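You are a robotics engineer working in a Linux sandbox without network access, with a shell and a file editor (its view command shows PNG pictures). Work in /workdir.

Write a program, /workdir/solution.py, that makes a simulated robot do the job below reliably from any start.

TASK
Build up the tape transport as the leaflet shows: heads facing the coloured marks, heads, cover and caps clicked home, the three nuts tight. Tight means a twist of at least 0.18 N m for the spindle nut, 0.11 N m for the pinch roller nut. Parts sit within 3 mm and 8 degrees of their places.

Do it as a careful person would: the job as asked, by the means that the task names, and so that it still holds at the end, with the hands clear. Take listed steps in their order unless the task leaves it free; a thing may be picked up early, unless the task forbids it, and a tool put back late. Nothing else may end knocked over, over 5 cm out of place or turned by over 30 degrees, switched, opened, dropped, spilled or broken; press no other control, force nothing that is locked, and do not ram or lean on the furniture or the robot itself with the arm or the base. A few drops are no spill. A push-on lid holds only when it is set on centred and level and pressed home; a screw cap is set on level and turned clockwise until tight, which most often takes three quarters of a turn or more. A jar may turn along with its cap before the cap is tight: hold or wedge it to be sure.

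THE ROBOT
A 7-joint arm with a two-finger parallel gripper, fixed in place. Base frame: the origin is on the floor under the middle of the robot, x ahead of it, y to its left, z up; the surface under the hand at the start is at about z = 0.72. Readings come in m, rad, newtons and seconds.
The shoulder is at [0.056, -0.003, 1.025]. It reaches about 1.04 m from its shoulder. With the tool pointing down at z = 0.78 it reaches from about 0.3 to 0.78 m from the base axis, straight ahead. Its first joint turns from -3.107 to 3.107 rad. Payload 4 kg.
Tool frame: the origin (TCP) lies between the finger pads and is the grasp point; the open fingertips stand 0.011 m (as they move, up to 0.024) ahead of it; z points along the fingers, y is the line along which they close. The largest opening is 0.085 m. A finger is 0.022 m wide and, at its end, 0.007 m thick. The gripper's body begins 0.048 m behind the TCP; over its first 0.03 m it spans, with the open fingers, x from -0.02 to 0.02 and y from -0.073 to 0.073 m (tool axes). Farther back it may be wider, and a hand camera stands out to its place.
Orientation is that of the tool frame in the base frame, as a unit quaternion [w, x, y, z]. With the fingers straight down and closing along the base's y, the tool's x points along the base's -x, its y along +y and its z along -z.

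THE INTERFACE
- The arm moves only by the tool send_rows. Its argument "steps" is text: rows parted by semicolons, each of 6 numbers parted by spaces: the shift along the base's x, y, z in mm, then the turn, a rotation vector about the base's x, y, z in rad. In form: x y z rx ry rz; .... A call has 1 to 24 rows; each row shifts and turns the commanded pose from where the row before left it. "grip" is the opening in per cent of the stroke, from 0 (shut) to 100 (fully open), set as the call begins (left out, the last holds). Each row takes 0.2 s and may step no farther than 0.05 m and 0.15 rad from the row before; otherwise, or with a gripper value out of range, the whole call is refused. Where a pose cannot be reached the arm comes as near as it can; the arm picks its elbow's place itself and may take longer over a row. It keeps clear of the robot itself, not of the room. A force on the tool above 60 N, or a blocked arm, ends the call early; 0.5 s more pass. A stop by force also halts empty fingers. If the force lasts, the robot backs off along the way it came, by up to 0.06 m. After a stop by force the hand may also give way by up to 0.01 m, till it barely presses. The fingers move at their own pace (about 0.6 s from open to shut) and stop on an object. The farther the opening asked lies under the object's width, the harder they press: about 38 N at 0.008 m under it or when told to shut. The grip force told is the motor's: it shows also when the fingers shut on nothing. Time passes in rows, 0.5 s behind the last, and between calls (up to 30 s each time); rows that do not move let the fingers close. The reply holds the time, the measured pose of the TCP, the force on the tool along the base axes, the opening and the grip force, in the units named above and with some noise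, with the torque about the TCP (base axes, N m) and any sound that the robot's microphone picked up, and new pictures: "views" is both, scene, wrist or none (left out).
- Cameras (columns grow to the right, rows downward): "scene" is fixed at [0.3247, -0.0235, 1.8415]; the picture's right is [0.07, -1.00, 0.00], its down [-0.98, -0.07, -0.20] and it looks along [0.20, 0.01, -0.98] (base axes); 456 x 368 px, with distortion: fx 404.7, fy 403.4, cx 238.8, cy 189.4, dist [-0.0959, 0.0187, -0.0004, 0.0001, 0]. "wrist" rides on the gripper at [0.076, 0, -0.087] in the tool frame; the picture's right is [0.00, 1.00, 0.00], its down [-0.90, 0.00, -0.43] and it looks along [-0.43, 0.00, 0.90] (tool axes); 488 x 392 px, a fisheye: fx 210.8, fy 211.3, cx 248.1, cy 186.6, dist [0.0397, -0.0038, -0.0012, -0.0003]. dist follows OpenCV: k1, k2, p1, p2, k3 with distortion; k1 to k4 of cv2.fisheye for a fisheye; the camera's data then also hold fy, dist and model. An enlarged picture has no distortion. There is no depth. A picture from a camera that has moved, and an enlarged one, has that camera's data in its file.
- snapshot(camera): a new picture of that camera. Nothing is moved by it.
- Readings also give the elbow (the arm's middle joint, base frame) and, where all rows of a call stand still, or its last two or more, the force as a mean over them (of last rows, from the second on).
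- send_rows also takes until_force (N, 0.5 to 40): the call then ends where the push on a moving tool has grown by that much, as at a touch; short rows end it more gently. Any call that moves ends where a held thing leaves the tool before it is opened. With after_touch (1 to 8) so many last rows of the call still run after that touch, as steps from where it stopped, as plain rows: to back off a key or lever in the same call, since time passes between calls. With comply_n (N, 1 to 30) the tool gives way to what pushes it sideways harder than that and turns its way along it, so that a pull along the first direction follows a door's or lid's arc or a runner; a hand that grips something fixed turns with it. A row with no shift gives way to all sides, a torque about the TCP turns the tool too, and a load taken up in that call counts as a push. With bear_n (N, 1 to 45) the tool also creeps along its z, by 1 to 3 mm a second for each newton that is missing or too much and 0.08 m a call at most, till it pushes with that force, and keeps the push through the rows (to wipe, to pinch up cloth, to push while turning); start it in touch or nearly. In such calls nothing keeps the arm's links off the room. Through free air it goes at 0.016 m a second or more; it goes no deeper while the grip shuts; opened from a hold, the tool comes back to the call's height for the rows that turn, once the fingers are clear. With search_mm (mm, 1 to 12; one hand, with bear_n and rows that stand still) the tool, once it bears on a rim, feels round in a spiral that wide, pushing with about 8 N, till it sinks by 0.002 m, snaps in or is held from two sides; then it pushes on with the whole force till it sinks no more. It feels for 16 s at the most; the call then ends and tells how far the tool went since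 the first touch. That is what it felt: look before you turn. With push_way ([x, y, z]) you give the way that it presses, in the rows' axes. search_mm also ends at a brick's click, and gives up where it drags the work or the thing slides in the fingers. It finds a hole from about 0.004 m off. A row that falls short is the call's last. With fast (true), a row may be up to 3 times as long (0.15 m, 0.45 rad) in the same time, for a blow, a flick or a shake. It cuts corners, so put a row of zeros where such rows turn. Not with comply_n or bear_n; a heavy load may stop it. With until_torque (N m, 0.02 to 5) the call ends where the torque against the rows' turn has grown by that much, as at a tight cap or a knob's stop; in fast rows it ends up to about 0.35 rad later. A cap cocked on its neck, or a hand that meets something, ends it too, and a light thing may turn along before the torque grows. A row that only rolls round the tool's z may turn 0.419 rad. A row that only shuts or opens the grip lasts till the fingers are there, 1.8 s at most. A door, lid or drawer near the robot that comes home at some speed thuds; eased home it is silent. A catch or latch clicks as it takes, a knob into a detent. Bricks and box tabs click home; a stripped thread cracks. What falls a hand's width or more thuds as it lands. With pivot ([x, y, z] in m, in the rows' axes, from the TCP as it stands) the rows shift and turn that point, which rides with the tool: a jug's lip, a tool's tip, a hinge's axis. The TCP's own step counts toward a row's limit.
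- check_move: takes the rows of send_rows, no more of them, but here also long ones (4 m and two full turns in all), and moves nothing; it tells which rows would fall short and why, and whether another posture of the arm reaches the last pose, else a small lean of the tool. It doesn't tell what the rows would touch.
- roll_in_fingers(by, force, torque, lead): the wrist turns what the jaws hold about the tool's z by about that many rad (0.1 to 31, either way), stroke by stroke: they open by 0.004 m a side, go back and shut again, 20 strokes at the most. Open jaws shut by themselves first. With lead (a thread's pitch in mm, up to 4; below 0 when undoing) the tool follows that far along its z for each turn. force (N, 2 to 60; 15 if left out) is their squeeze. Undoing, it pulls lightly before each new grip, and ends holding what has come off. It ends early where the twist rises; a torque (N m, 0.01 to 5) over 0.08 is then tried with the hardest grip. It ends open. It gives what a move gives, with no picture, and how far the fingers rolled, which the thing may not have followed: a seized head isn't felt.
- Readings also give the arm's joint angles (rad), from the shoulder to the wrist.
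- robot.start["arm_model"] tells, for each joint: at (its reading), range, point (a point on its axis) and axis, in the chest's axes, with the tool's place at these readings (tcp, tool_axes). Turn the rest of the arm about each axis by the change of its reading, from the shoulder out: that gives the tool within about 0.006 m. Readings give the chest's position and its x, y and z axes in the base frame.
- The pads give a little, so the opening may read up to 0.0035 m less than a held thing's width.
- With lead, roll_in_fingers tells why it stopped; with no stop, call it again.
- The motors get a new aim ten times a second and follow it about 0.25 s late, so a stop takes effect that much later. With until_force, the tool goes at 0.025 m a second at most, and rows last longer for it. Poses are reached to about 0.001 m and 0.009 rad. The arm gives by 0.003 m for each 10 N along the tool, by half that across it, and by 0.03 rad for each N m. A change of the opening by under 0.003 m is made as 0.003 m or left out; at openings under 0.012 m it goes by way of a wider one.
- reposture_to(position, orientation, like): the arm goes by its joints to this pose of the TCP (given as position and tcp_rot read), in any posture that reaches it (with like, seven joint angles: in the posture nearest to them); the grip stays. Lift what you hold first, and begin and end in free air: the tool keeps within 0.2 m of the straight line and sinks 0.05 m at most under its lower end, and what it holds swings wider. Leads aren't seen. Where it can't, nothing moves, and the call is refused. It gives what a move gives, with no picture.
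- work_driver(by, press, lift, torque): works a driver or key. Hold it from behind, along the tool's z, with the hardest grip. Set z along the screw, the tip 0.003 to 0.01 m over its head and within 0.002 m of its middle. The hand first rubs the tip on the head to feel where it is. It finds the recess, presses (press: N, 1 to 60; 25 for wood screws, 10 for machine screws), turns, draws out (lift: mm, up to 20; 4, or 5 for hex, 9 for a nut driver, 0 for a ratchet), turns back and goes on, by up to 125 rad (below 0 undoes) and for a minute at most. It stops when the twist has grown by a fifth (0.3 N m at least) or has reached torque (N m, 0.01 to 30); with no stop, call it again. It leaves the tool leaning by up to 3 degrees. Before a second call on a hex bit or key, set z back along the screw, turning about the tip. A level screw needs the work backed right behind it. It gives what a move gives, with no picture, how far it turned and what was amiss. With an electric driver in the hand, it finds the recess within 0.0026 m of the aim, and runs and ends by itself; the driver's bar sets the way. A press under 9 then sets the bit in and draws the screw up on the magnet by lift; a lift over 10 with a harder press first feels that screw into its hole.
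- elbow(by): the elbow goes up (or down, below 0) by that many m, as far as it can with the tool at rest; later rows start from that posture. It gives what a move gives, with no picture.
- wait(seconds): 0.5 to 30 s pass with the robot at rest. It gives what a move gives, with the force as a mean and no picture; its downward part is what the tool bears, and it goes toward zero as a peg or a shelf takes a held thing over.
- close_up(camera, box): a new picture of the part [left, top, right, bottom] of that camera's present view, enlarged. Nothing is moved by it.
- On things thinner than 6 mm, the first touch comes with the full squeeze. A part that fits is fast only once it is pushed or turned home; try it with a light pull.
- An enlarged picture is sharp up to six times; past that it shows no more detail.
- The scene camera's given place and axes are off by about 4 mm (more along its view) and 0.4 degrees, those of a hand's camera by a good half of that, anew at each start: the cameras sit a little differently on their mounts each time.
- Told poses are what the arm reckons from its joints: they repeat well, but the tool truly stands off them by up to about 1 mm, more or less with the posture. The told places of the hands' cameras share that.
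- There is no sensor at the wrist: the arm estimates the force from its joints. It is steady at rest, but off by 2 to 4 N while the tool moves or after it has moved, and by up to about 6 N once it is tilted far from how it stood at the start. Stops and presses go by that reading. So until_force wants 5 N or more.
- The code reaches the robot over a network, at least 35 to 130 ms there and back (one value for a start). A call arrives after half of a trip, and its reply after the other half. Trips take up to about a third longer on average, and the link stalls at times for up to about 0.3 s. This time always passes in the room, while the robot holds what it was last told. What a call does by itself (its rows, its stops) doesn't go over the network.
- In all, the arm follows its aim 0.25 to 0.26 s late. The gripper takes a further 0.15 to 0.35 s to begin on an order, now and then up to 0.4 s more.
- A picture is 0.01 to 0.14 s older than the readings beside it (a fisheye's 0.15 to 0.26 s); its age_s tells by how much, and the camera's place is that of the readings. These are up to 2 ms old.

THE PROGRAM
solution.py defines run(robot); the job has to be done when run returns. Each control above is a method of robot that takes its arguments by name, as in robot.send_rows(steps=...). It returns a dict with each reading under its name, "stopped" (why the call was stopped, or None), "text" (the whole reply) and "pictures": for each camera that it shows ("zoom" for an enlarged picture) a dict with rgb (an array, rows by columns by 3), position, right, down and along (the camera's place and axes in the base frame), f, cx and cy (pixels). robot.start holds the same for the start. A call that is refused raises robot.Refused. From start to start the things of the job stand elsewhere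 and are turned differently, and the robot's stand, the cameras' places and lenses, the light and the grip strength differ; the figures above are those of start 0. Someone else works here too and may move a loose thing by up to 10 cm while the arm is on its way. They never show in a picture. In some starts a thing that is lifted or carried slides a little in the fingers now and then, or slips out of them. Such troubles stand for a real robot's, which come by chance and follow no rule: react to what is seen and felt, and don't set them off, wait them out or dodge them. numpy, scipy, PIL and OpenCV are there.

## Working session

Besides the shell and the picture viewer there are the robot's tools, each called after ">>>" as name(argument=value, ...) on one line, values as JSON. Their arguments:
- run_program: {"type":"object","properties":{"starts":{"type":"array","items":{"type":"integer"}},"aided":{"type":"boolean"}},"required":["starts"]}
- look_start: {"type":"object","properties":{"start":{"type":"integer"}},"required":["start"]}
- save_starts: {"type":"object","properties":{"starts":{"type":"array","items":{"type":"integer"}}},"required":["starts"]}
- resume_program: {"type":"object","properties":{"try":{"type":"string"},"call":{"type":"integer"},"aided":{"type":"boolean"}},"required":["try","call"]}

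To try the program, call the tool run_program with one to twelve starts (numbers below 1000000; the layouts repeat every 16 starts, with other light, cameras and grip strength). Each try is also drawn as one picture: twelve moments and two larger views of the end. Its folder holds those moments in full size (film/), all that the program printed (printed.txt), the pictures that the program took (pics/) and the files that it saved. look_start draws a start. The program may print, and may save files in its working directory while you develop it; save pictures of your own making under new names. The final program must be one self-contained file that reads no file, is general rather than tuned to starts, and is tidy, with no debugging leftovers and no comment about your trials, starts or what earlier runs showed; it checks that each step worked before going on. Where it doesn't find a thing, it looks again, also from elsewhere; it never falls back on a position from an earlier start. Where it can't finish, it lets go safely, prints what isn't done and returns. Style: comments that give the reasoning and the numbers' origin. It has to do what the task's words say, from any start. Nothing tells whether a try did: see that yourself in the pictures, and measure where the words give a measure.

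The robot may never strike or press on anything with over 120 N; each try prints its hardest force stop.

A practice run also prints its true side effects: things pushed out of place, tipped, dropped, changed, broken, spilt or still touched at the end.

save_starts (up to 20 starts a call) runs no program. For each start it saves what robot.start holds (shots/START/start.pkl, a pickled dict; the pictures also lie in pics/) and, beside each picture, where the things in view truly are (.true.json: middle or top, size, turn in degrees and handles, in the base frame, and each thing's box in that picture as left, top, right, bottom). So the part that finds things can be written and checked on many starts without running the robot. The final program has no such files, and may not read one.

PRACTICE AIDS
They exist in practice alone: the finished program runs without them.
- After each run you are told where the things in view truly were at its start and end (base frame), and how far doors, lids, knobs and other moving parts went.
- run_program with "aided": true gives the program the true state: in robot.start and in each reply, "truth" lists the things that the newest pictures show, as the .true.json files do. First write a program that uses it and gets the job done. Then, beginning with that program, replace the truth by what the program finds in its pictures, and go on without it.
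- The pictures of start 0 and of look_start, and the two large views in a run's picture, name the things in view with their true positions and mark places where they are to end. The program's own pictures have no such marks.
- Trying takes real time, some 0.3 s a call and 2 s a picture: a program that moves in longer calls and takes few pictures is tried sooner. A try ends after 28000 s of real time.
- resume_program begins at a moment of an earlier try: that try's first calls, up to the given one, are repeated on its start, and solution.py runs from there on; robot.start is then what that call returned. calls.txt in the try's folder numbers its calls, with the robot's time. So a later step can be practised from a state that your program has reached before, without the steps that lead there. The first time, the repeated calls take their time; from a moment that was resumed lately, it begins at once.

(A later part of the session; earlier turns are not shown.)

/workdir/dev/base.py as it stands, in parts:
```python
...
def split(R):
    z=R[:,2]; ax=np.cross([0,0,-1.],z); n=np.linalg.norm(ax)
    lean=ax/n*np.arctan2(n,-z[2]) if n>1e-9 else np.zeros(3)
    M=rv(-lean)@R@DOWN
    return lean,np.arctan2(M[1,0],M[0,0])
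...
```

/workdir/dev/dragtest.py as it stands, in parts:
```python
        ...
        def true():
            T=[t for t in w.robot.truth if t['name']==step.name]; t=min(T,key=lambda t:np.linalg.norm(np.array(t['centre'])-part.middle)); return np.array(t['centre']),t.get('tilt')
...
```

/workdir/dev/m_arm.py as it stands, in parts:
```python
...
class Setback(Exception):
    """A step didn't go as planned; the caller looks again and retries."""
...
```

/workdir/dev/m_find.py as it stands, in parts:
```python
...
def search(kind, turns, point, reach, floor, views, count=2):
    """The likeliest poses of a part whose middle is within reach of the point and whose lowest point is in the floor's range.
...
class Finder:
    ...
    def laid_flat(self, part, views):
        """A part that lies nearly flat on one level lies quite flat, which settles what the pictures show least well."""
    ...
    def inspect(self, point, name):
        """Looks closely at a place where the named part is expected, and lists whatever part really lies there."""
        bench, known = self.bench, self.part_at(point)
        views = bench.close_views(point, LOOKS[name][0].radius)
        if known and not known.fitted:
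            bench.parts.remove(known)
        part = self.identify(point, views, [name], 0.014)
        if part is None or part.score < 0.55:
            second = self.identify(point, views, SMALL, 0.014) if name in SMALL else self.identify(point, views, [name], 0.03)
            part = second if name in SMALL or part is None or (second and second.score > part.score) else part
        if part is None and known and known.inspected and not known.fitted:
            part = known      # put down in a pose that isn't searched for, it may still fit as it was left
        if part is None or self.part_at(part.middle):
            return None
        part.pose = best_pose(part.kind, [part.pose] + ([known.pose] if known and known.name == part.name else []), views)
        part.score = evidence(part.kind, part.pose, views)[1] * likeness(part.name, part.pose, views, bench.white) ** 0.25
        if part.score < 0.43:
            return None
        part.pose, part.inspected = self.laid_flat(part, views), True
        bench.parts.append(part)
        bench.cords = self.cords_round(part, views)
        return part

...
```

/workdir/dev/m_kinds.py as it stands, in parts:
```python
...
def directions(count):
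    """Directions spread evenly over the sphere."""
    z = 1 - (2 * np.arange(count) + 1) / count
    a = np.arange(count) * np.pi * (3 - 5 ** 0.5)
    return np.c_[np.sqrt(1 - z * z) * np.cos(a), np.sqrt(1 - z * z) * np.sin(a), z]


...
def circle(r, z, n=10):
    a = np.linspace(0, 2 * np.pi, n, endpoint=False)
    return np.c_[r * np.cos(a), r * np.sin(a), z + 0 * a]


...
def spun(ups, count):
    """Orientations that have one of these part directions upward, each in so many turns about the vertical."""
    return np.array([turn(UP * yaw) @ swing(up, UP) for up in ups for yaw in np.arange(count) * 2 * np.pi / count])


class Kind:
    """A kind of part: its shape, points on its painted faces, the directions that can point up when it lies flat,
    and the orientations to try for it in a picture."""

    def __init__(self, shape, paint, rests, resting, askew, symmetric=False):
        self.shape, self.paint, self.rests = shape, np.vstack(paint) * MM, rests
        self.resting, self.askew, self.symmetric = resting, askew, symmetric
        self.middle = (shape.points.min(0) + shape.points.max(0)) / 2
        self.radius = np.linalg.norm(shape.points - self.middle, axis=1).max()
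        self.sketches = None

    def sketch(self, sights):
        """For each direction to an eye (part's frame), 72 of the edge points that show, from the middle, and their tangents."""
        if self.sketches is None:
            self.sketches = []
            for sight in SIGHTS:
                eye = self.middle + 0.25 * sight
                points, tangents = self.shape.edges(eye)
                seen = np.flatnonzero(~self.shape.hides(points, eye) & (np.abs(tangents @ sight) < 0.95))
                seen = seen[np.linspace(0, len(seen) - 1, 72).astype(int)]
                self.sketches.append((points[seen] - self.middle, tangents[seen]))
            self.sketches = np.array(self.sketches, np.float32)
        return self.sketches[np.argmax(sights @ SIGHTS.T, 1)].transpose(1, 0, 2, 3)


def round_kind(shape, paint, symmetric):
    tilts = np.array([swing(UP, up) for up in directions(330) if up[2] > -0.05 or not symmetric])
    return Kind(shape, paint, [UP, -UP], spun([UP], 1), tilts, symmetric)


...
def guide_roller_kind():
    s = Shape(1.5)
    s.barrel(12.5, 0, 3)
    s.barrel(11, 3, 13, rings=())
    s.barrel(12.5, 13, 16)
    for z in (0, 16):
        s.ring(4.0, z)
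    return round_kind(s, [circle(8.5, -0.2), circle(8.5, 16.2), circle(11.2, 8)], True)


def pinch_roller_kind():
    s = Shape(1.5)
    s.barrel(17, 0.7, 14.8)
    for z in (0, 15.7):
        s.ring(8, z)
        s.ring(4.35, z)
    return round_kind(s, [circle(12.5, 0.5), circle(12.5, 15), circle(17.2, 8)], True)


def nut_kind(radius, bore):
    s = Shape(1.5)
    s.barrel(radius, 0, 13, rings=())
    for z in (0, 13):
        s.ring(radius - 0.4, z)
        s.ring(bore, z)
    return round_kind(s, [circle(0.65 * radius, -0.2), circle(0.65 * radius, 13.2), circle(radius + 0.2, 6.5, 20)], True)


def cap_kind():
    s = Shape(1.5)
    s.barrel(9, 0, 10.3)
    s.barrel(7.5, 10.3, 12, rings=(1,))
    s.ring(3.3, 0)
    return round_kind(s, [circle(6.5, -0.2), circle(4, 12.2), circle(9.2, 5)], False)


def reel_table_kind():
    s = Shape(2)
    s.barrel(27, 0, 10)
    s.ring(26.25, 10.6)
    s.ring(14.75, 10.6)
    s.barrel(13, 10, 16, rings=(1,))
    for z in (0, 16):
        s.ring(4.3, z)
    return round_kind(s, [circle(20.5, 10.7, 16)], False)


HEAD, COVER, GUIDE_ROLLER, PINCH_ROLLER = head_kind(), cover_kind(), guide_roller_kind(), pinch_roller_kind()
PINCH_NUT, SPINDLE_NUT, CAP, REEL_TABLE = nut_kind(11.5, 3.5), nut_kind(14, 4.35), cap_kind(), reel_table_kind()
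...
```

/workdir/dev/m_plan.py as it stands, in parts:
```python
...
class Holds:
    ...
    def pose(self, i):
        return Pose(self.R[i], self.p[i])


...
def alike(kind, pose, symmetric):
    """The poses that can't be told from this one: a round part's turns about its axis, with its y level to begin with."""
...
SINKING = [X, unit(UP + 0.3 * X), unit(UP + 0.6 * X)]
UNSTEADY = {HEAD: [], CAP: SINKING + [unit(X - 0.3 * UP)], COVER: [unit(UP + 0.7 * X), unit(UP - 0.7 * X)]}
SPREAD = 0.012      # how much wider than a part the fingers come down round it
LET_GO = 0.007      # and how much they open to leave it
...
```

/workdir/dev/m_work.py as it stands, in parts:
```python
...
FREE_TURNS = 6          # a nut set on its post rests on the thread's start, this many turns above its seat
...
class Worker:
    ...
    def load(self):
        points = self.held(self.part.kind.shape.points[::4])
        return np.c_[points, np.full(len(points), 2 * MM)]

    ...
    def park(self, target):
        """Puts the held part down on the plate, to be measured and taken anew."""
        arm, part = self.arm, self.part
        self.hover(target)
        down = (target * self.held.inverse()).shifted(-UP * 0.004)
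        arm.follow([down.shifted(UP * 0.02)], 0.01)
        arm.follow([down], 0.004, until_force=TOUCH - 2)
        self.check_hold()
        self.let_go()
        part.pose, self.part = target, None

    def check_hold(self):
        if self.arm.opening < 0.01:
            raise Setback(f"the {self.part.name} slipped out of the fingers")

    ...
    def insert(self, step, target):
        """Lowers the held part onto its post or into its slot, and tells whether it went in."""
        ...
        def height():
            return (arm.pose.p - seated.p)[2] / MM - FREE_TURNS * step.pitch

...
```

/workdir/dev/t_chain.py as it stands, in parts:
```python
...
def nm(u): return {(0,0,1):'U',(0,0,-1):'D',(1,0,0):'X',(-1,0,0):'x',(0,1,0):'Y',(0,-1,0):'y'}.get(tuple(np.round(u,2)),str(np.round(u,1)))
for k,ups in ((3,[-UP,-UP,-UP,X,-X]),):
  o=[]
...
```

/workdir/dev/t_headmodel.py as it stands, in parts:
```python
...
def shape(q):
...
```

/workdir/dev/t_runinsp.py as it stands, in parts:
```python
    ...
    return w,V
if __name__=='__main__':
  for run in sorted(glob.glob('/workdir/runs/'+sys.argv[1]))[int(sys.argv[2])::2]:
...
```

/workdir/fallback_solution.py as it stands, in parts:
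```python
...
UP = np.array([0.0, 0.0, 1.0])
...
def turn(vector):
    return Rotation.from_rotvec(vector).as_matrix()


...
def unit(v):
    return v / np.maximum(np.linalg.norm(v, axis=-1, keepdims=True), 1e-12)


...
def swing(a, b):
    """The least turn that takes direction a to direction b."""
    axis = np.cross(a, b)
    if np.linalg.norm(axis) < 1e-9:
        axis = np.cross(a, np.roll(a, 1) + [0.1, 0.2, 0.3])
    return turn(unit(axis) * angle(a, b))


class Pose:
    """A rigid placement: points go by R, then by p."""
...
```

View /workdir/runs/029_start131/film.png

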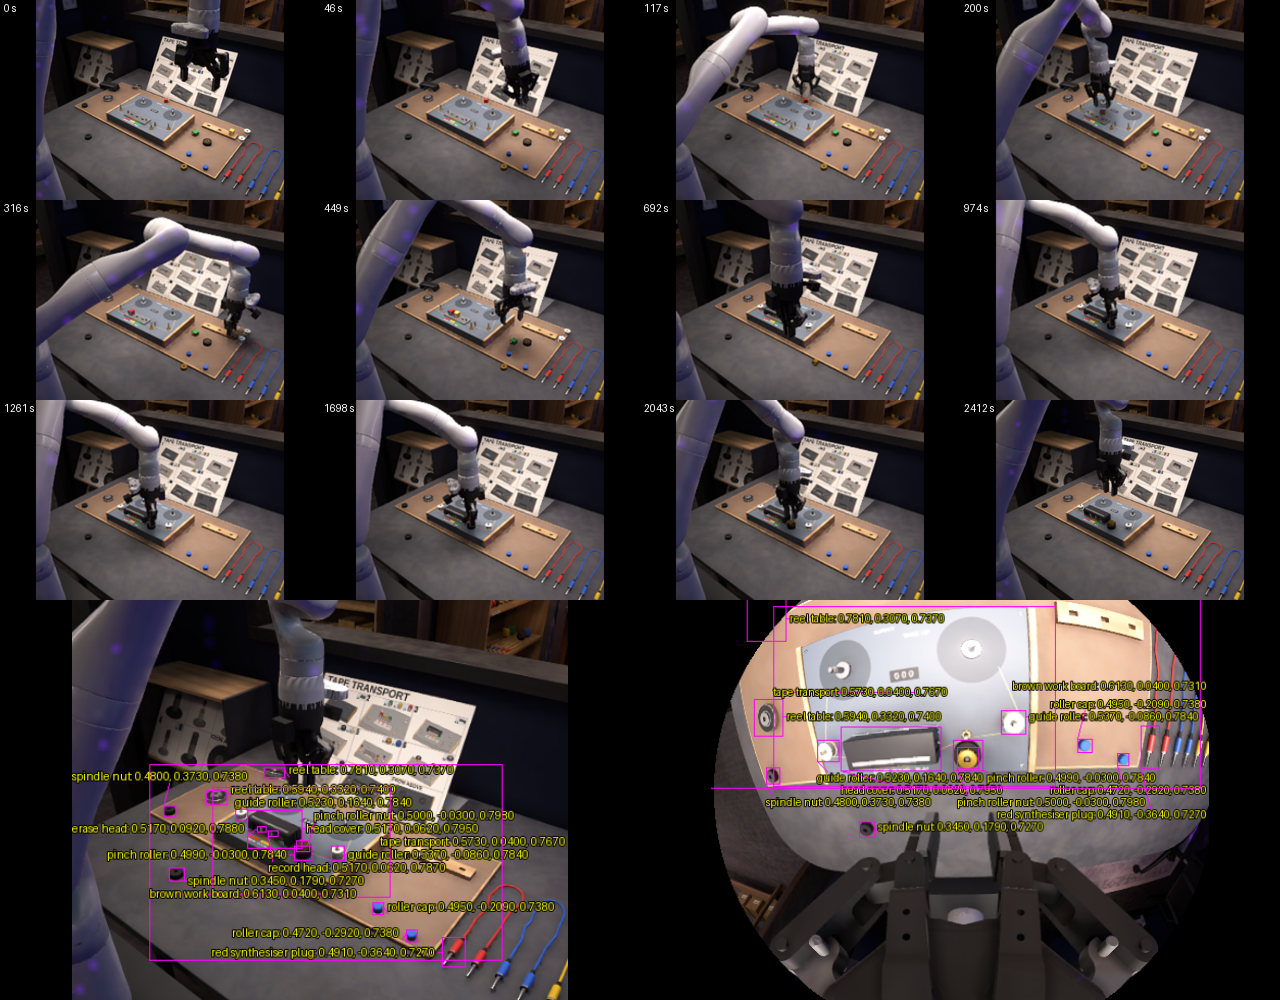

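```bash
cd /workdir; sed -n '385,436p' runs/029_start131/calls.txt | awk '{printf "%s %s %s; ",$1,$2,$4}'; echo; sed -n '447,461p;479,527p' runs/029_start131/calls.txt | awk '{printf "%s %s %s; ",$1,$2,substr($4,1,2)}'; cat > dev/t_pics.py <<'E'
"""pictures taken by close_up calls a..b of a run"""
import sys,glob,cv2,numpy as np
run,a,b=sys.argv[1],int(sys.argv[2]),int(sys.argv[3]); n=int(sys.argv[4]) if len(sys.argv)>4 else 5; S=1300//n
calls=[int(l.split()[0]) for l in open(f'/workdir/runs/{run}/calls.txt') if l.split()[-1]=='close_up']
f=sorted(glob.glob(f'/workdir/runs/{run}/pics/*_zoom.png'),key=lambda x:int(x.split('/')[-1].split('_')[0])); assert len(f)==len(calls),(len(f),len(calls))
im=[cv2.putText(cv2.resize(cv2.imread(x),(S,S),interpolation=cv2.INTER_AREA),str(c),(4,16),0,.55,(0,255,255),2) for c,x in zip(calls,f) if a<=c<=b]
im+=[0*im[0]]*(-len(im)%n); cv2.imwrite('/workdir/v/a.png',np.vstack([np.hstack(im[i:i+n]) for i in range(0,len(im),n)]))
E
python dev/t_pics.py 029_start131 400 460
```

```text
385 707.3 send_rows; 386 707.4 close_up; 387 713.1 send_rows; 388 713.2 close_up; 389 714.4 send_rows; 390 716.2 send_rows; 391 717.4 send_rows; 392 718.8 send_rows; 393 724.4 send_rows; 394 725.4 send_rows; 395 727.4 elbow; 396 727.5 close_up; 397 727.7 close_up; 398 729.0 send_rows; 399 730.9 send_rows; 400 732.6 send_rows; 401 734.2 send_rows; 402 737.2 send_rows; 403 737.3 close_up; 404 738.9 send_rows; 405 739.0 close_up; 406 740.9 send_rows; 407 740.9 close_up; 408 748.0 send_rows; 409 749.7 elbow; 410 749.8 close_up; 411 751.0 send_rows; 412 752.8 send_rows; 413 754.0 send_rows; 414 755.2 send_rows; 415 756.6 send_rows; 416 758.8 send_rows; 417 758.9 close_up; 418 759.2 close_up; 419 761.4 send_rows; 420 762.6 send_rows; 421 764.4 send_rows; 422 764.5 close_up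; 423 765.9 send_rows; 424 767.7 send_rows; 425 767.8 close_up; 426 771.2 send_rows; 427 771.3 close_up; 428 773.4 send_rows; 429 773.5 close_up; 430 777.8 send_rows; 431 777.9 close_up; 432 779.6 send_rows; 433 842.4 roll_in_fingers; 434 843.6 send_rows; 435 903.1 roll_in_fingers; 436 904.3 send_rows; 
447 1333.2 ro; 448 1335.0 se; 449 1336.2 se; 450 1339.2 se; 451 1341.2 el; 452 1341.3 cl; 453 1343.2 se; 454 1343.2 cl; 455 1344.9 se; 456 1345.0 cl; 457 1351.8 se; 458 1354.2 se; 459 1356.2 el; 460 1356.2 cl; 461 1357.9 se; 479 1917.3 se; 480 1918.5 se; 481 1921.5 se; 482 1923.6 el; 483 1923.7 cl; 484 1925.5 se; 485 1925.6 cl; 486 1927.2 se; 487 1927.3 cl; 488 1934.6 se; 489 1934.6 cl; 490 1935.9 se; 491 1937.1 se; 492 1938.9 se; 493 1940.1 se; 494 1941.2 se; 495 1942.6 se; 496 1944.0 se; 497 1944.1 cl; 498 1944.4 cl; 499 1945.7 se; 500 1947.5 se; 501 1949.0 se; 502 1950.8 se; 503 1950.9 cl; 504 1952.4 se; 505 1954.2 se; 506 1954.2 cl; 507 1957.7 se; 508 1957.8 cl; 509 1959.6 se; 510 1959.8 cl; 511 1965.3 se; 512 1965.4 cl; 513 1967.5 se; 514 1968.7 se; 515 1970.1 se; 516 1971.5 se; 517 1971.6 cl; 518 1971.9 cl; 519 1973.1 se; 520 1975.2 se; 521 1976.3 se; 522 1977.9 se; 523 1978.0 cl; 524 1981.5 se; 525 1983.3 el; 526 1983.4 cl; 527 1985.3 se; 
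```

View /workdir/v/a.png

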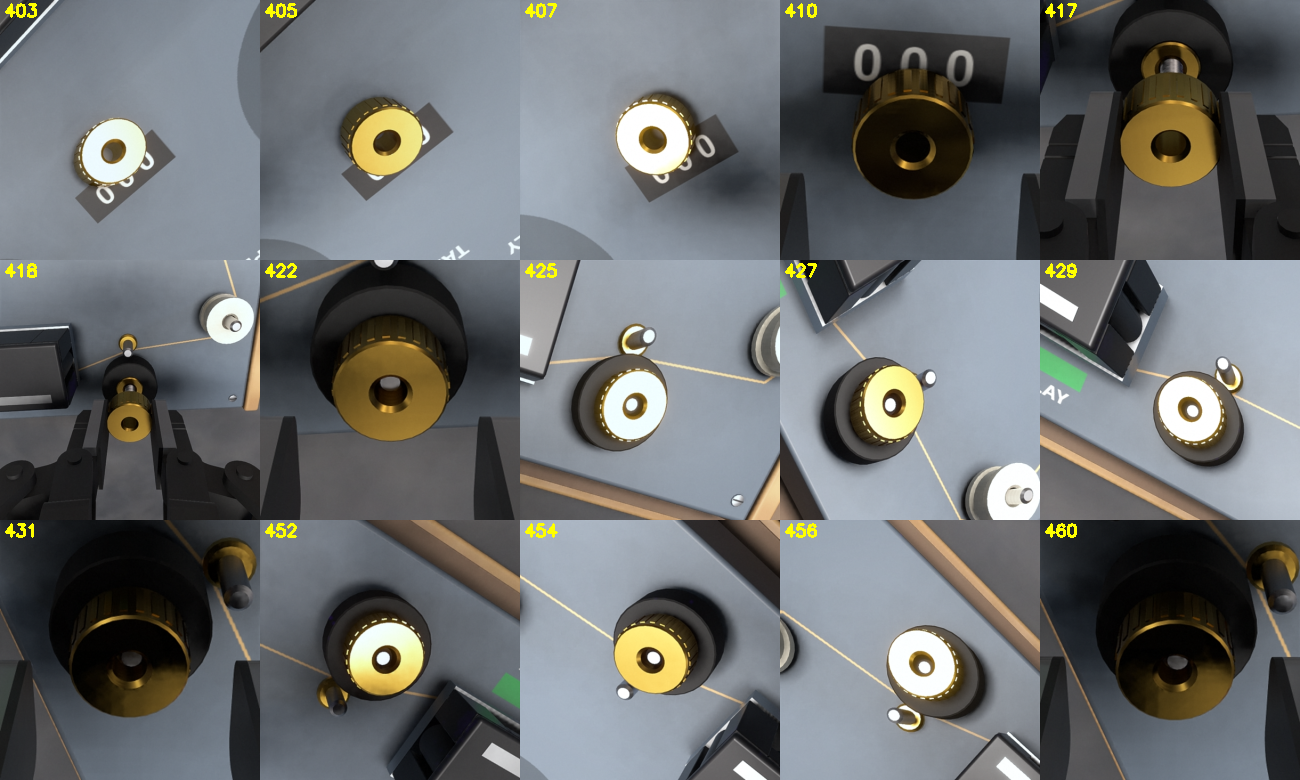

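```bash
cd /workdir; cat > solution.py <<'E'
def run(robot):
    r=robot.snapshot(camera='wrist')
    for t in r['truth']:
        if t['name'] in('pinch roller nut','pinch roller','guide roller'): print(t)
E
python dev/t_pics.py 029_start131 335 402 6
```

```text
(no output)
```

View /workdir/v/a.png

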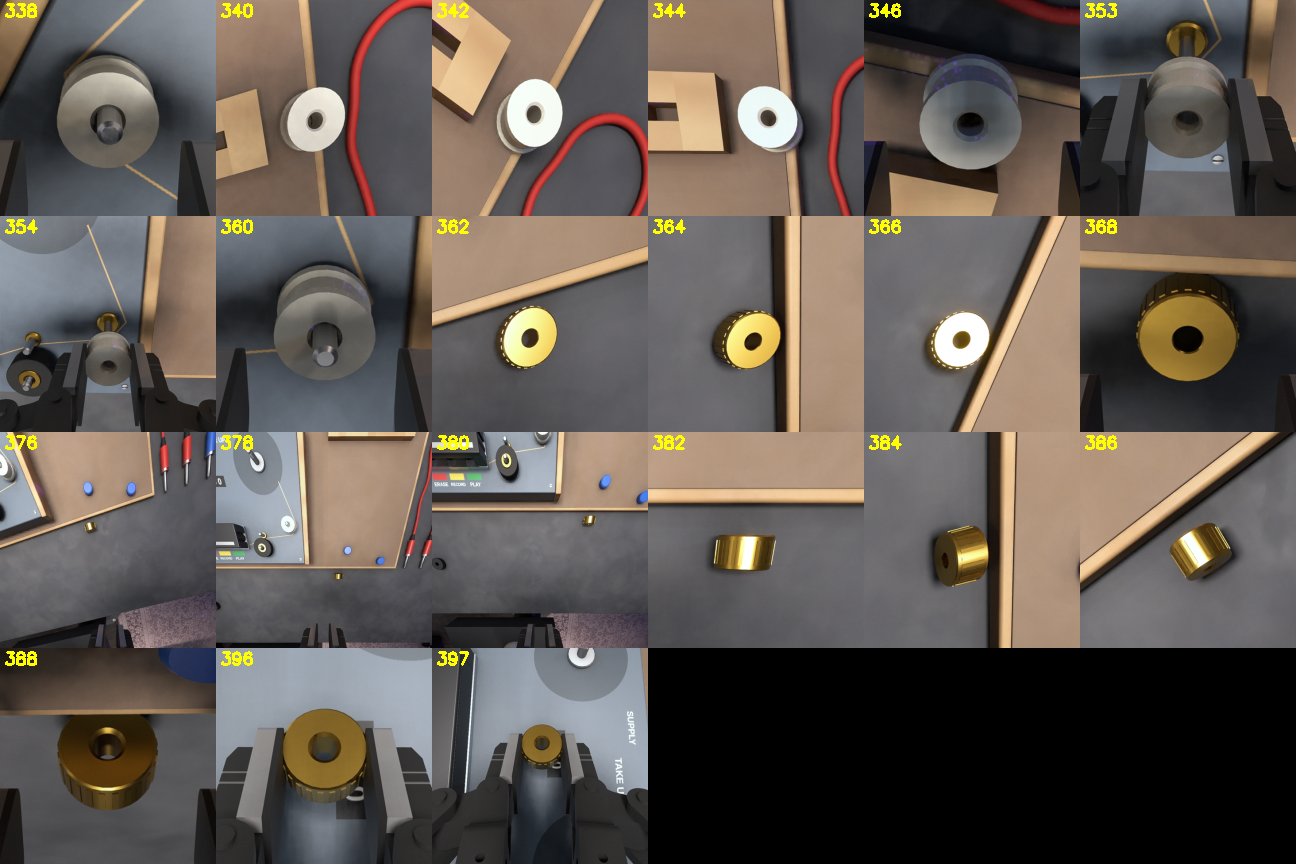

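>>> resume_program(try="029_start131", call=429, aided=true)

```text
start 131: the program ran to its end; ended at 774 s after 1 calls; force stops 0; side effects: none; picture: runs/030_start131/film.png
truly, at the start (base frame, m): reel table middle [0.779, 0.307, 0.738], turned 118.0 degrees; guide roller middle [0.743, -0.331, 0.74], turned 38.0 degrees; reel table middle [0.594, 0.332, 0.74], turned -31.0 degrees; guide roller middle [0.685, -0.332, 0.74], turned -114.0 degrees; pinch roller middle [0.591, -0.231, 0.74], turned 88.0 degrees; erase head middle [0.752, 0.085, 0.741], turned -46.0 degrees; record head middle [0.687, -0.286, 0.749], turned -90.0 degrees; play head middle [0.609, -0.163, 0.741], turned 104.0 degrees; head cover middle [0.68, 0.417, 0.744], turned -88.0 degrees; spindle nut middle [0.345, 0.179, 0.727], turned 142.0 degrees; roller cap middle [0.495, -0.209, 0.738], turned 155.0 degrees; spindle nut middle [0.48, 0.373, 0.738], turned 127.0 degrees; roller cap middle [0.472, -0.292, 0.738], turned -50.0 degrees; pinch roller nut middle [0.438, -0.226, 0.727], turned -177.0 degrees; red synthesiser plug middle [0.491, -0.364, 0.727], turned -90.0 degrees; red synthesiser plug middle [0.491, -0.406, 0.727], turned -90.0 degrees
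truly, at the end (base frame, m): reel table middle [0.779, 0.307, 0.738], turned 119.0 degrees; guide roller middle [0.523, 0.164, 0.784], turned 90.0 degrees; reel table middle [0.594, 0.332, 0.74], turned -30.0 degrees; guide roller middle [0.537, -0.086, 0.784], turned -37.0 degrees; pinch roller middle [0.499, -0.03, 0.784], turned 145.0 degrees; erase head middle [0.516, 0.092, 0.788], turned -92.0 degrees; record head middle [0.517, 0.062, 0.788], turned -90.0 degrees; head cover middle [0.517, 0.062, 0.795], turned -90.0 degrees; spindle nut middle [0.345, 0.179, 0.727], turned 142.0 degrees; roller cap middle [0.495, -0.209, 0.738], turned 155.0 degrees; spindle nut middle [0.48, 0.373, 0.738], turned 127.0 degrees; roller cap middle [0.472, -0.292, 0.738], turned -50.0 degrees; pinch roller nut middle [0.499, -0.03, 0.798], turned 76.0 degrees; tape transport middle [0.573, 0.04, 0.767], turned -90.0 degrees; brown work board middle [0.613, 0.04, 0.731], turned -90.0 degrees; red synthesiser plug middle [0.491, -0.364, 0.727], turned -90.0 degrees
{'name': 'guide roller', 'centre': [0.523, 0.164, 0.784], 'size': [0.025, 0.025, 0.016], 'yaw': 90.0, 'tilt': 0, 'foot_top_z': [0.776, 0.792]}
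{'name': 'guide roller', 'centre': [0.537, -0.086, 0.784], 'size': [0.025, 0.025, 0.016], 'yaw': -37.0, 'tilt': 0, 'foot_top_z': [0.776, 0.792]}
{'name': 'pinch roller', 'centre': [0.499, -0.03, 0.784], 'size': [0.034, 0.034, 0.016], 'yaw': 145.0, 'tilt': 0, 'foot_top_z': [0.776, 0.792]}
{'name': 'pinch roller nut', 'centre': [0.499, -0.03, 0.798], 'size': [0.023, 0.023, 0.013], 'yaw': 76.0, 'tilt': 180, 'foot_top_z': [0.792, 0.805]}
```

```bash
cd /workdir; grep -H "^# \(sighted\|=====\) \(guide roller\|pinch roller\|spindle nut\)" runs/02[1-48]_*/log.txt | python -c "
import sys,re,collections
D=collections.defaultdict(list)
for l in sys.stdin:
    m=re.search(r'runs/(\S+)/log.txt:# (sighted|=====) ([a-z ]+?) [\[0-9].*tilt (\d+)',l)
    if m: D[m[1],m[3]].append(int(m[4]))
for k,v in D.items():
    if max(v)>50: print(k,[x for i,x in enumerate(v) if i==0 or x!=v[i-1]])
"; ls shots | tr '\n' ' '; python - <<'E'
import glob,json
for d in sorted(glob.glob('/workdir/shots/*')):
    o=set()
    for f in glob.glob(d+'/**/*scene*.true.json',recursive=True):
        T=json.load(open(f)); T=T if isinstance(T,list) else T.get('things',T)
        o|={(t['name'],t.get('tilt')) for t in T if (t.get('tilt') or 0)>35 and 'head' not in t['name'] and 'synth' not in t['name'] and 'leaf' not in t['name']}
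    if o: print(d.split('/')[-1],o)
E
```

```text
('023_start10', 'guide roller') [15, 0, 90, 180, 0, 180]
('024_start11', 'pinch roller') [0, 90, 0]
('024_start6', 'pinch roller') [0, 90, 0]
('024_start6', 'spindle nut') [0, 90, 0]
('024_start7', 'pinch roller') [0, 90, 0]
0 1 10 11 12 13 14 15 2 3 4 5 6 7 8 9 1 {('spindle nut', 41), ('pinch roller', 38)}
10 {('guide roller', 90), ('spindle nut', 40)}
11 {('guide roller', 37), ('guide roller', 41)}
13 {('guide roller', 42)}
14 {('guide roller', 40)}
2 {('guide roller', 41)}
8 {('pinch roller nut', 42)}
```

```bash
cd /workdir; python - <<'E'
import re
for run,name in (('023_start10','guide roller'),('024_start11','pinch roller'),('024_start6','spindle nut')):
    n=0; o=[]
    for l in open(f'runs/{run}/log.txt'):
        if l[0]!='#': n=int(l.split()[0])
        elif (m:=re.search(r'# (sighted|=====|held) .*tilt (\d+)',l)) and (name+' [' in l or name+' 0' in l): o.append(f'{n}{m[1][0]}{m[2]}')
    print(run,o)
E
head -3 runs/023_start10/calls.txt; head -2 runs/023_start10/log.txt | cut -c1-60
```

```text
023_start10 ['248=15', '250s15', '264s0', '270=90', '274s90', '293=180', '296s180', '307s180', '535s0', '538s180']
024_start11 ['304=0', '308s0', '328=90', '330s90', '349=0', '351s0', '362s0']
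024_start6 ['568=0', '572s0', '591=90', '593s90', '612=0', '614s0', '627s0', '628s0', '646=0', '648s0', '662s0', '663s0', '693s0', '696s0']
1 3.7 s reposture_to
2 5.7 s send_rows
3 5.8 s close_up
1 [0s cpu0.0] reposture_to {'position': [0.5, 0.0, 1.03], 'o
2 [1s cpu0.0] send_rows {'grip': 100.0, 'n': 7, 'd': [-0.16,
```

```bash
cd /workdir; python dev/t_pics.py 023_start10 243 307 6
```

```text
(no output)
```

View /workdir/v/a.png

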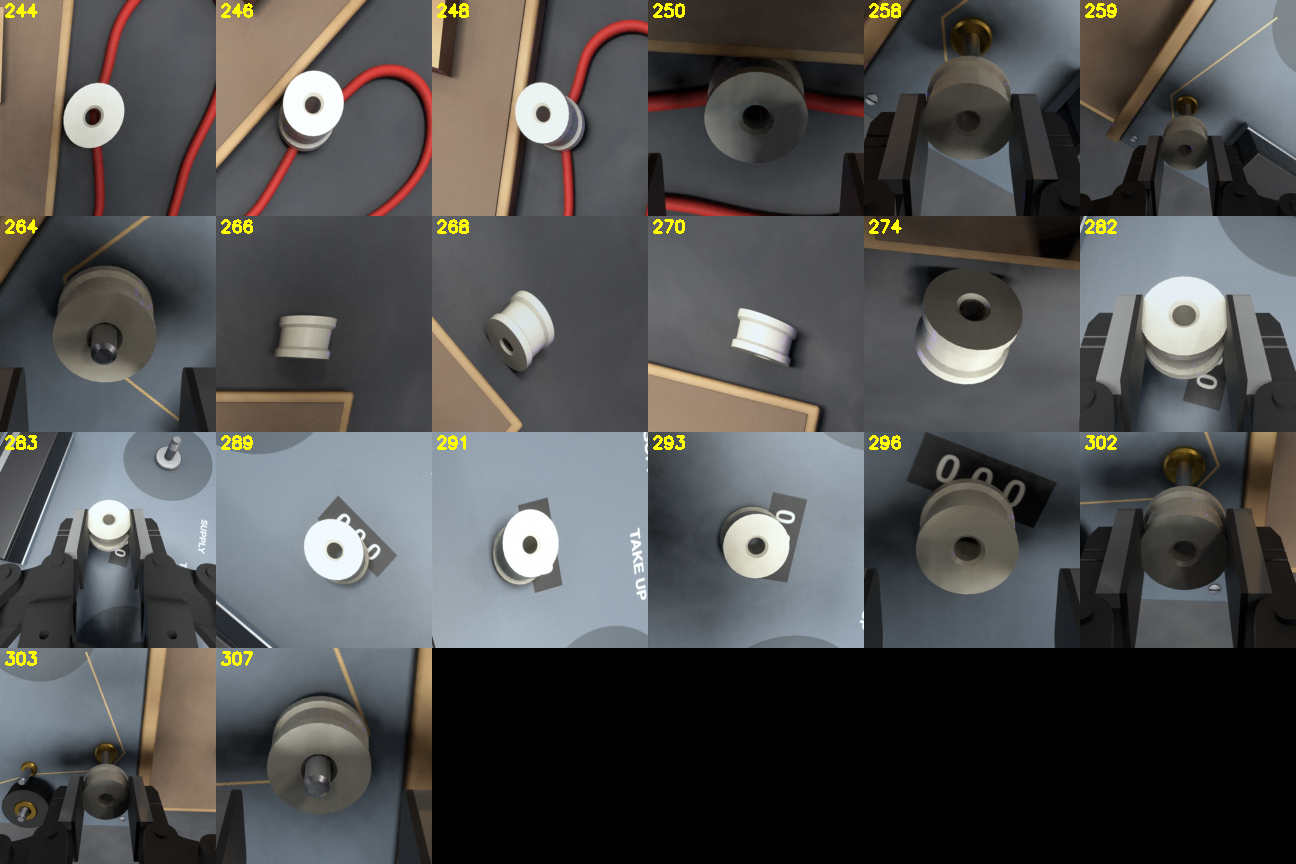

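```bash
cd /workdir; cat > dev/t_one.py <<'E'
import sys,glob,cv2,numpy as np
def get(run,c):
    calls=[int(l.split()[0]) for l in open(f'/workdir/runs/{run}/calls.txt') if l.split()[-1]=='close_up']
    f=sorted(glob.glob(f'/workdir/runs/{run}/pics/*_zoom.png'),key=lambda x:int(x.split('/')[-1].split('_')[0]))
    return f[calls.index(c)]
if __name__=='__main__':
    im=[]
    for a in sys.argv[2:]:
        run,c,x,y,r=a.split(','); I=cv2.imread(get(run,int(c))); x,y,r=[int(float(v)*I.shape[0]) for v in (x,y,r)]
        I=I[max(0,y-r):y+r,max(0,x-r):x+r].astype(float); I=(255*(I/np.percentile(I,99)).clip(0,1)**.8).astype('u1')
        im.append(cv2.putText(cv2.resize(I,(300,300),interpolation=cv2.INTER_CUBIC),c,(4,16),0,.55,(0,255,255),2))
    n=int(sys.argv[1]); im+=[0*im[0]]*(-len(im)%n); cv2.imwrite('/workdir/v/a.png',np.vstack([np.hstack(im[i:i+n]) for i in range(0,len(im),n)]))
E
python dev/t_one.py 4 023_start10,246,.45,.5,.2 023_start10,250,.5,.5,.3 023_start10,291,.45,.52,.2 023_start10,296,.47,.5,.3 023_start10,266,.42,.55,.2 023_start10,268,.42,.52,.22 023_start10,270,.52,.55,.2 023_start10,274,.48,.5,.3
```

```text
(no output)
```

View /workdir/v/a.png

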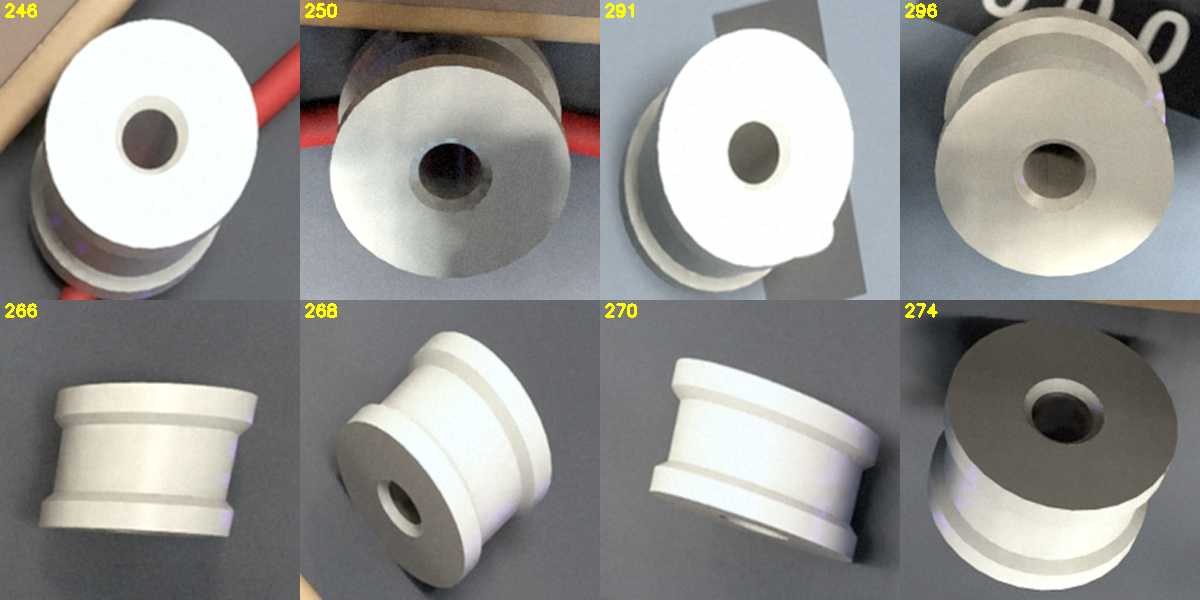

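```bash
cd /workdir; python - <<'E'
import sys; sys.path.insert(0,'dev')
from t_one import *
im=[]
for run,a,b in (('024_start11',322,332),('024_start7',0,0),('024_start6',566,573),('024_start6',585,602)):
    calls=[int(l.split()[0]) for l in open(f'/workdir/runs/{run}/calls.txt') if l.split()[-1]=='close_up']
    for c in calls:
        if a<=c<=b:
            I=cv2.imread(get(run,c)); n=I.shape[0]; I=I[n//5:-n//5,n//5:-n//5].astype(float); I=(255*(I/np.percentile(I,99)).clip(0,1)**.6).astype('u1')
            im.append(cv2.putText(cv2.resize(I,(260,260),interpolation=cv2.INTER_AREA),str(c),(4,16),0,.55,(0,255,255),2))
n=5; im+=[0*im[0]]*(-len(im)%n); cv2.imwrite('/workdir/v/a.png',np.vstack([np.hstack(im[i:i+n]) for i in range(0,len(im),n)]))
E
```

```text
(no output)
```

View /workdir/v/a.png

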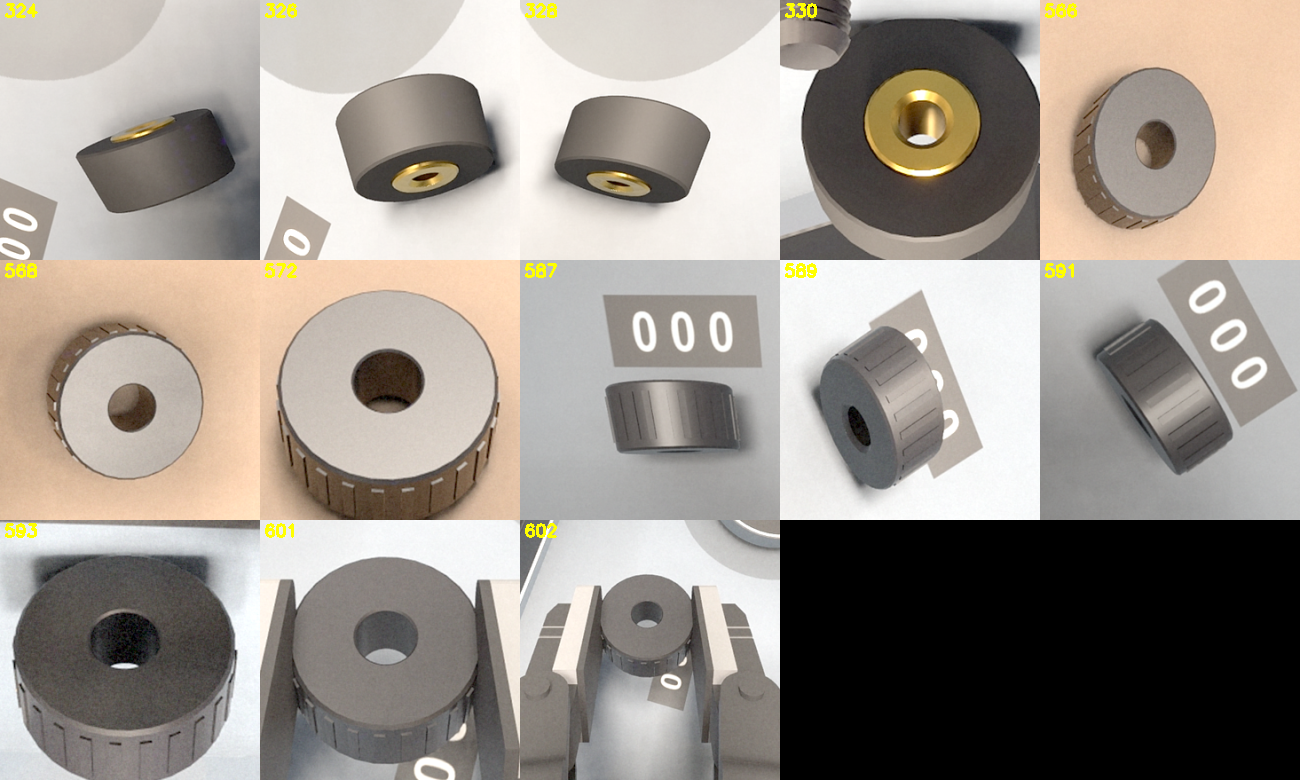

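```bash
cd /workdir/dev; grep -n "symmetric" m_*.py | cut -c1-150; python - <<'E'
import glob,re
v={}
for f in glob.glob('/workdir/runs/02[2-48]_*/log.txt'):
    name=None
    for l in open(f):
        if l.startswith('# ====='): name=l[8:].split(' [')[0]
        if l.startswith('# insert') and 'nut' in name: v.setdefault(name,[]).append(float(l.split(',')[-1].strip(' ]\n')))
for k,x in v.items(): print(k,len(x),min(x),max(x))
E
```

```text
m_kinds.py:37:    def __init__(self, shape, paint, rests, resting, askew, symmetric=False):
m_kinds.py:39:        self.resting, self.askew, self.symmetric = resting, askew, symmetric
m_kinds.py:58:def round_kind(shape, paint, symmetric):
m_kinds.py:59:    tilts = np.array([swing(UP, up) for up in directions(330) if up[2] > -0.05 or not symmetric])
m_kinds.py:60:    return Kind(shape, paint, [UP, -UP], spun([UP], 1), tilts, symmetric)
m_plan.py:57:def alike(kind, pose, symmetric):
m_plan.py:62:    for z in [z for z in (pose.z, -pose.z) if z[2] > -0.5] if symmetric else [pose.z]:
m_plan.py:73:        for pose in alike(part.kind, part.pose, part.kind.symmetric)[::3]:
m_plan.py:167:        lying = np.array([np.hypot(*lying[:2]), 0, abs(lying[2]) if kind.symmetric else lying[2]])
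m_plan.py:198:    for (poses, extra), spread in ((alike(kind, part.pose, kind.symmetric), 0.0), SPREAD), (askew(part), 2 * SPREAD):
m_work.py:271:        turned = min(np.linalg.norm(turn_vector(pose.R @ goal.R.T)) for pose in alike(kind, part.pose, kind.symmetric))
pinch roller nut 18 5.2 7.1
spindle nut 30 6.7 8.5
```

```bash
cd /workdir/dev; python - <<'E'
def sub(p,a,b,n=1):
    s=open(p).read(); assert s.count(a)==n,(p,a,s.count(a)); open(p,'w').write(s.replace(a,b))
sub('m_kinds.py','''    and the orientations to try for it in a picture."""

    def __init__(self, shape, paint, rests, resting, askew, symmetric=False):
''','''    and the orientations to try for it in a picture. A reversible one may be fitted either way up."""

    def __init__(self, shape, paint, rests, resting, askew, reversible=False):
''')
sub('m_kinds.py',"self.resting, self.askew, self.symmetric = resting, askew, symmetric","self.resting, self.askew, self.reversible = resting, askew, reversible")
sub('m_kinds.py','''    def sketch(self, sights):''','''    def flipped(self, pose):
        R = pose.R @ turn(X * np.pi)
        return Pose(R, pose(self.middle) - R @ self.middle)

    def sketch(self, sights):''')
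sub('m_kinds.py','''def round_kind(shape, paint, symmetric):
    tilts = np.array([swing(UP, up) for up in directions(330) if up[2] > -0.05 or not symmetric])
    return Kind(shape, paint, [UP, -UP], spun([UP], 1), tilts, symmetric)''','''def round_kind(shape, paint, faces_alike=False, reversible=False):
    tilts = np.array([swing(UP, up) for up in directions(330) if up[2] > -0.05 or not faces_alike])
    return Kind(shape, paint, [UP, -UP], spun([UP], 1), tilts, reversible)''')
sub('m_kinds.py',"circle(11.2, 8)], True)","circle(11.2, 8)], faces_alike=True, reversible=True)")
sub('m_kinds.py',"circle(17.2, 8)], True)","circle(17.2, 8)], faces_alike=True, reversible=True)")
sub('m_kinds.py','''def nut_kind(radius, bore):
''','''def nut_kind(radius, bore):
    """Only a faint chamfer tells a nut's underside from its top, but only from that side does it take the thread."""
''')
sub('m_kinds.py','''    return round_kind(s, [circle(0.65 * radius, -0.2), circle(0.65 * radius, 13.2), circle(radius + 0.2, 6.5, 20)], True)''',
'''    paint = [circle(0.65 * radius, -0.2), circle(0.65 * radius, 13.2), circle(radius + 0.2, 6.5, 20)]
    return round_kind(s, paint, faces_alike=True)''')
sub('m_kinds.py',"circle(9.2, 5)], False)","circle(9.2, 5)])")
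sub('m_kinds.py',"[circle(20.5, 10.7, 16)], False)","[circle(20.5, 10.7, 16)])")
sub('m_plan.py',"def alike(kind, pose, symmetric):","def alike(kind, pose, reversible):")
sub('m_plan.py',"if symmetric else [pose.z]","if reversible else [pose.z]")
sub('m_plan.py',"kind.symmetric","kind.reversible",3)
sub('m_work.py',"kind.symmetric","kind.reversible")
sub('m_plan.py','''UNSTEADY = {HEAD: [], CAP: SINKING + [unit(X - 0.3 * UP)], COVER: [unit(UP + 0.7 * X), unit(UP - 0.7 * X)]}
''','''UNSTEADY = {HEAD: [], COVER: [unit(UP + 0.7 * X), unit(UP - 0.7 * X)],
            **dict.fromkeys((CAP, PINCH_NUT, SPINDLE_NUT), SINKING + [unit(X - 0.3 * UP)])}
''')
sub('m_find.py','''        part.pose, part.inspected = self.laid_flat(part, views), True
''','''        # A nut is taken to be the way up that it was left, or else upright; its post will tell if it isn't.
        top = known.pose.z if known and known.inspected and known.name == part.name else UP
        if part.kind in (PINCH_NUT, SPINDLE_NUT) and part.pose.z @ top < 0:
            part.pose = part.kind.flipped(part.pose)
        part.pose, part.inspected = self.laid_flat(part, views), True
''')
sub('m_work.py','''            self.check_hold()
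            return height() < 2.5
''','''            self.check_hold()
            if step.pitch and height() < -FREE_TURNS * step.pitch / 2:
                self.held = self.part.kind.flipped(self.held)
                raise Setback(f"the {step.name} slides past its thread, so it is upside down")
            return height() < 2.5
''')
E
sed -i 's/((3,\[-UP,-UP,-UP,X,-X\]),)/((7,[-UP,-UP,X]),(12,[-UP,-UP,X]))/' t_chain.py; timeout 280 python t_chain.py 0;  timeout 280 python t_chain.py 3
```

```text
pinch roller nut D>X(57)>[ 0.3 -0.   1. ](9) F | D>X(57)>[ 0.3 -0.   1. ](9) F | X>[ 0.3 -0.   1. ](10) F
spindle nut D>X(52)>U(8) F | D>X(52)>U(8) F | X>[ 0.3 -0.   1. ](10) F
pinch roller nut D>X(57)>[0.3 0.  1. ](9) F | D>X(57)>[0.3 0.  1. ](9) F | X>[0.3 0.  1. ](10) F
spindle nut D>X(52)>U(8) F | D>X(52)>U(8) F | X>[0.3 0.  1. ](9) F
```

```bash
cd /workdir; cat > solution.py <<'E'
def run(robot):
    def show():
        r=robot.snapshot(camera='wrist')
        print([t for t in r['truth'] if t['name']=='pinch roller nut'])
    show(); print(robot.start['position'],robot.start['gripper_width'])
    r=robot.roll_in_fingers(by=16,lead=1.0,torque=0.176); print(r['position'],r['stopped'],r['fingers rolled'],r['text'][-300:]); show()
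E
```

```text
(no output)
```

>>> resume_program(try="029_start131", call=527, aided=true)

```text
start 131: the program ran to its end; ended at 1988 s after 3 calls; force stops 0; side effects: tape pinch nut is still touched; picture: runs/031_start131/film.png
truly, at the start (base frame, m): reel table middle [0.779, 0.307, 0.738], turned 118.0 degrees; guide roller middle [0.743, -0.331, 0.74], turned 38.0 degrees; reel table middle [0.594, 0.332, 0.74], turned -31.0 degrees; guide roller middle [0.685, -0.332, 0.74], turned -114.0 degrees; pinch roller middle [0.591, -0.231, 0.74], turned 88.0 degrees; erase head middle [0.752, 0.085, 0.741], turned -46.0 degrees; record head middle [0.687, -0.286, 0.749], turned -90.0 degrees; play head middle [0.609, -0.163, 0.741], turned 104.0 degrees; head cover middle [0.68, 0.417, 0.744], turned -88.0 degrees; spindle nut middle [0.345, 0.179, 0.727], turned 142.0 degrees; roller cap middle [0.495, -0.209, 0.738], turned 155.0 degrees; spindle nut middle [0.48, 0.373, 0.738], turned 127.0 degrees; roller cap middle [0.472, -0.292, 0.738], turned -50.0 degrees; pinch roller nut middle [0.438, -0.226, 0.727], turned -177.0 degrees; red synthesiser plug middle [0.491, -0.364, 0.727], turned -90.0 degrees; red synthesiser plug middle [0.491, -0.406, 0.727], turned -90.0 degrees
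truly, at the end (base frame, m): reel table middle [0.781, 0.307, 0.738], turned 119.0 degrees; guide roller middle [0.523, 0.164, 0.784], turned 90.0 degrees; reel table middle [0.594, 0.332, 0.74], turned -31.0 degrees; guide roller middle [0.537, -0.086, 0.784], turned -37.0 degrees; pinch roller middle [0.499, -0.03, 0.784], turned 123.0 degrees; erase head middle [0.516, 0.092, 0.788], turned -92.0 degrees; record head middle [0.516, 0.062, 0.788], turned -90.0 degrees; head cover middle [0.517, 0.062, 0.795], turned -90.0 degrees; spindle nut middle [0.345, 0.179, 0.727], turned 142.0 degrees; roller cap middle [0.495, -0.209, 0.738], turned 155.0 degrees; spindle nut middle [0.48, 0.373, 0.738], turned 127.0 degrees; roller cap middle [0.472, -0.292, 0.738], turned -50.0 degrees; pinch roller nut middle [0.499, -0.03, 0.798], turned -148.0 degrees; tape transport middle [0.573, 0.04, 0.767], turned -90.0 degrees; brown work board middle [0.613, 0.04, 0.731], turned -90.0 degrees; red synthesiser plug middle [0.491, -0.364, 0.727], turned -90.0 degrees
[{'name': 'pinch roller nut', 'centre': [0.499, -0.029, 0.798], 'size': [0.023, 0.023, 0.013], 'yaw': -145.0, 'tilt': 180, 'foot_top_z': [0.792, 0.805]}]
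[0.4991, -0.0291, 0.8267] 0.0347
[0.497, -0.0285, 0.8293] the jaws are shut, and hold nothing 0.0 .0
grasp_force: 25.5
joint angles: [-0.309, 0.618, -0.354, 1.834, 0.302, 0.742, 1.033]
elbow: [0.289, -0.079, 1.3689]
chest position: [-0.0002, -0.0002, 1.0246]
chest axes: [[1.0, 0.0, 0.0], [0.0, 1.0, 0.0], [0.0, 0.0, 1.0]]
fingers rolled: 0.0
strokes: 0
stopped: the jaws are shut, and hold nothing
[{'name': 'pinch roller nut', 'centre': [0.499, -0.03, 0.798], 'size': [0.023, 0.023, 0.013], 'yaw': -148.0, 'tilt': 180, 'foot_top_z': [0.792, 0.805]}]
```

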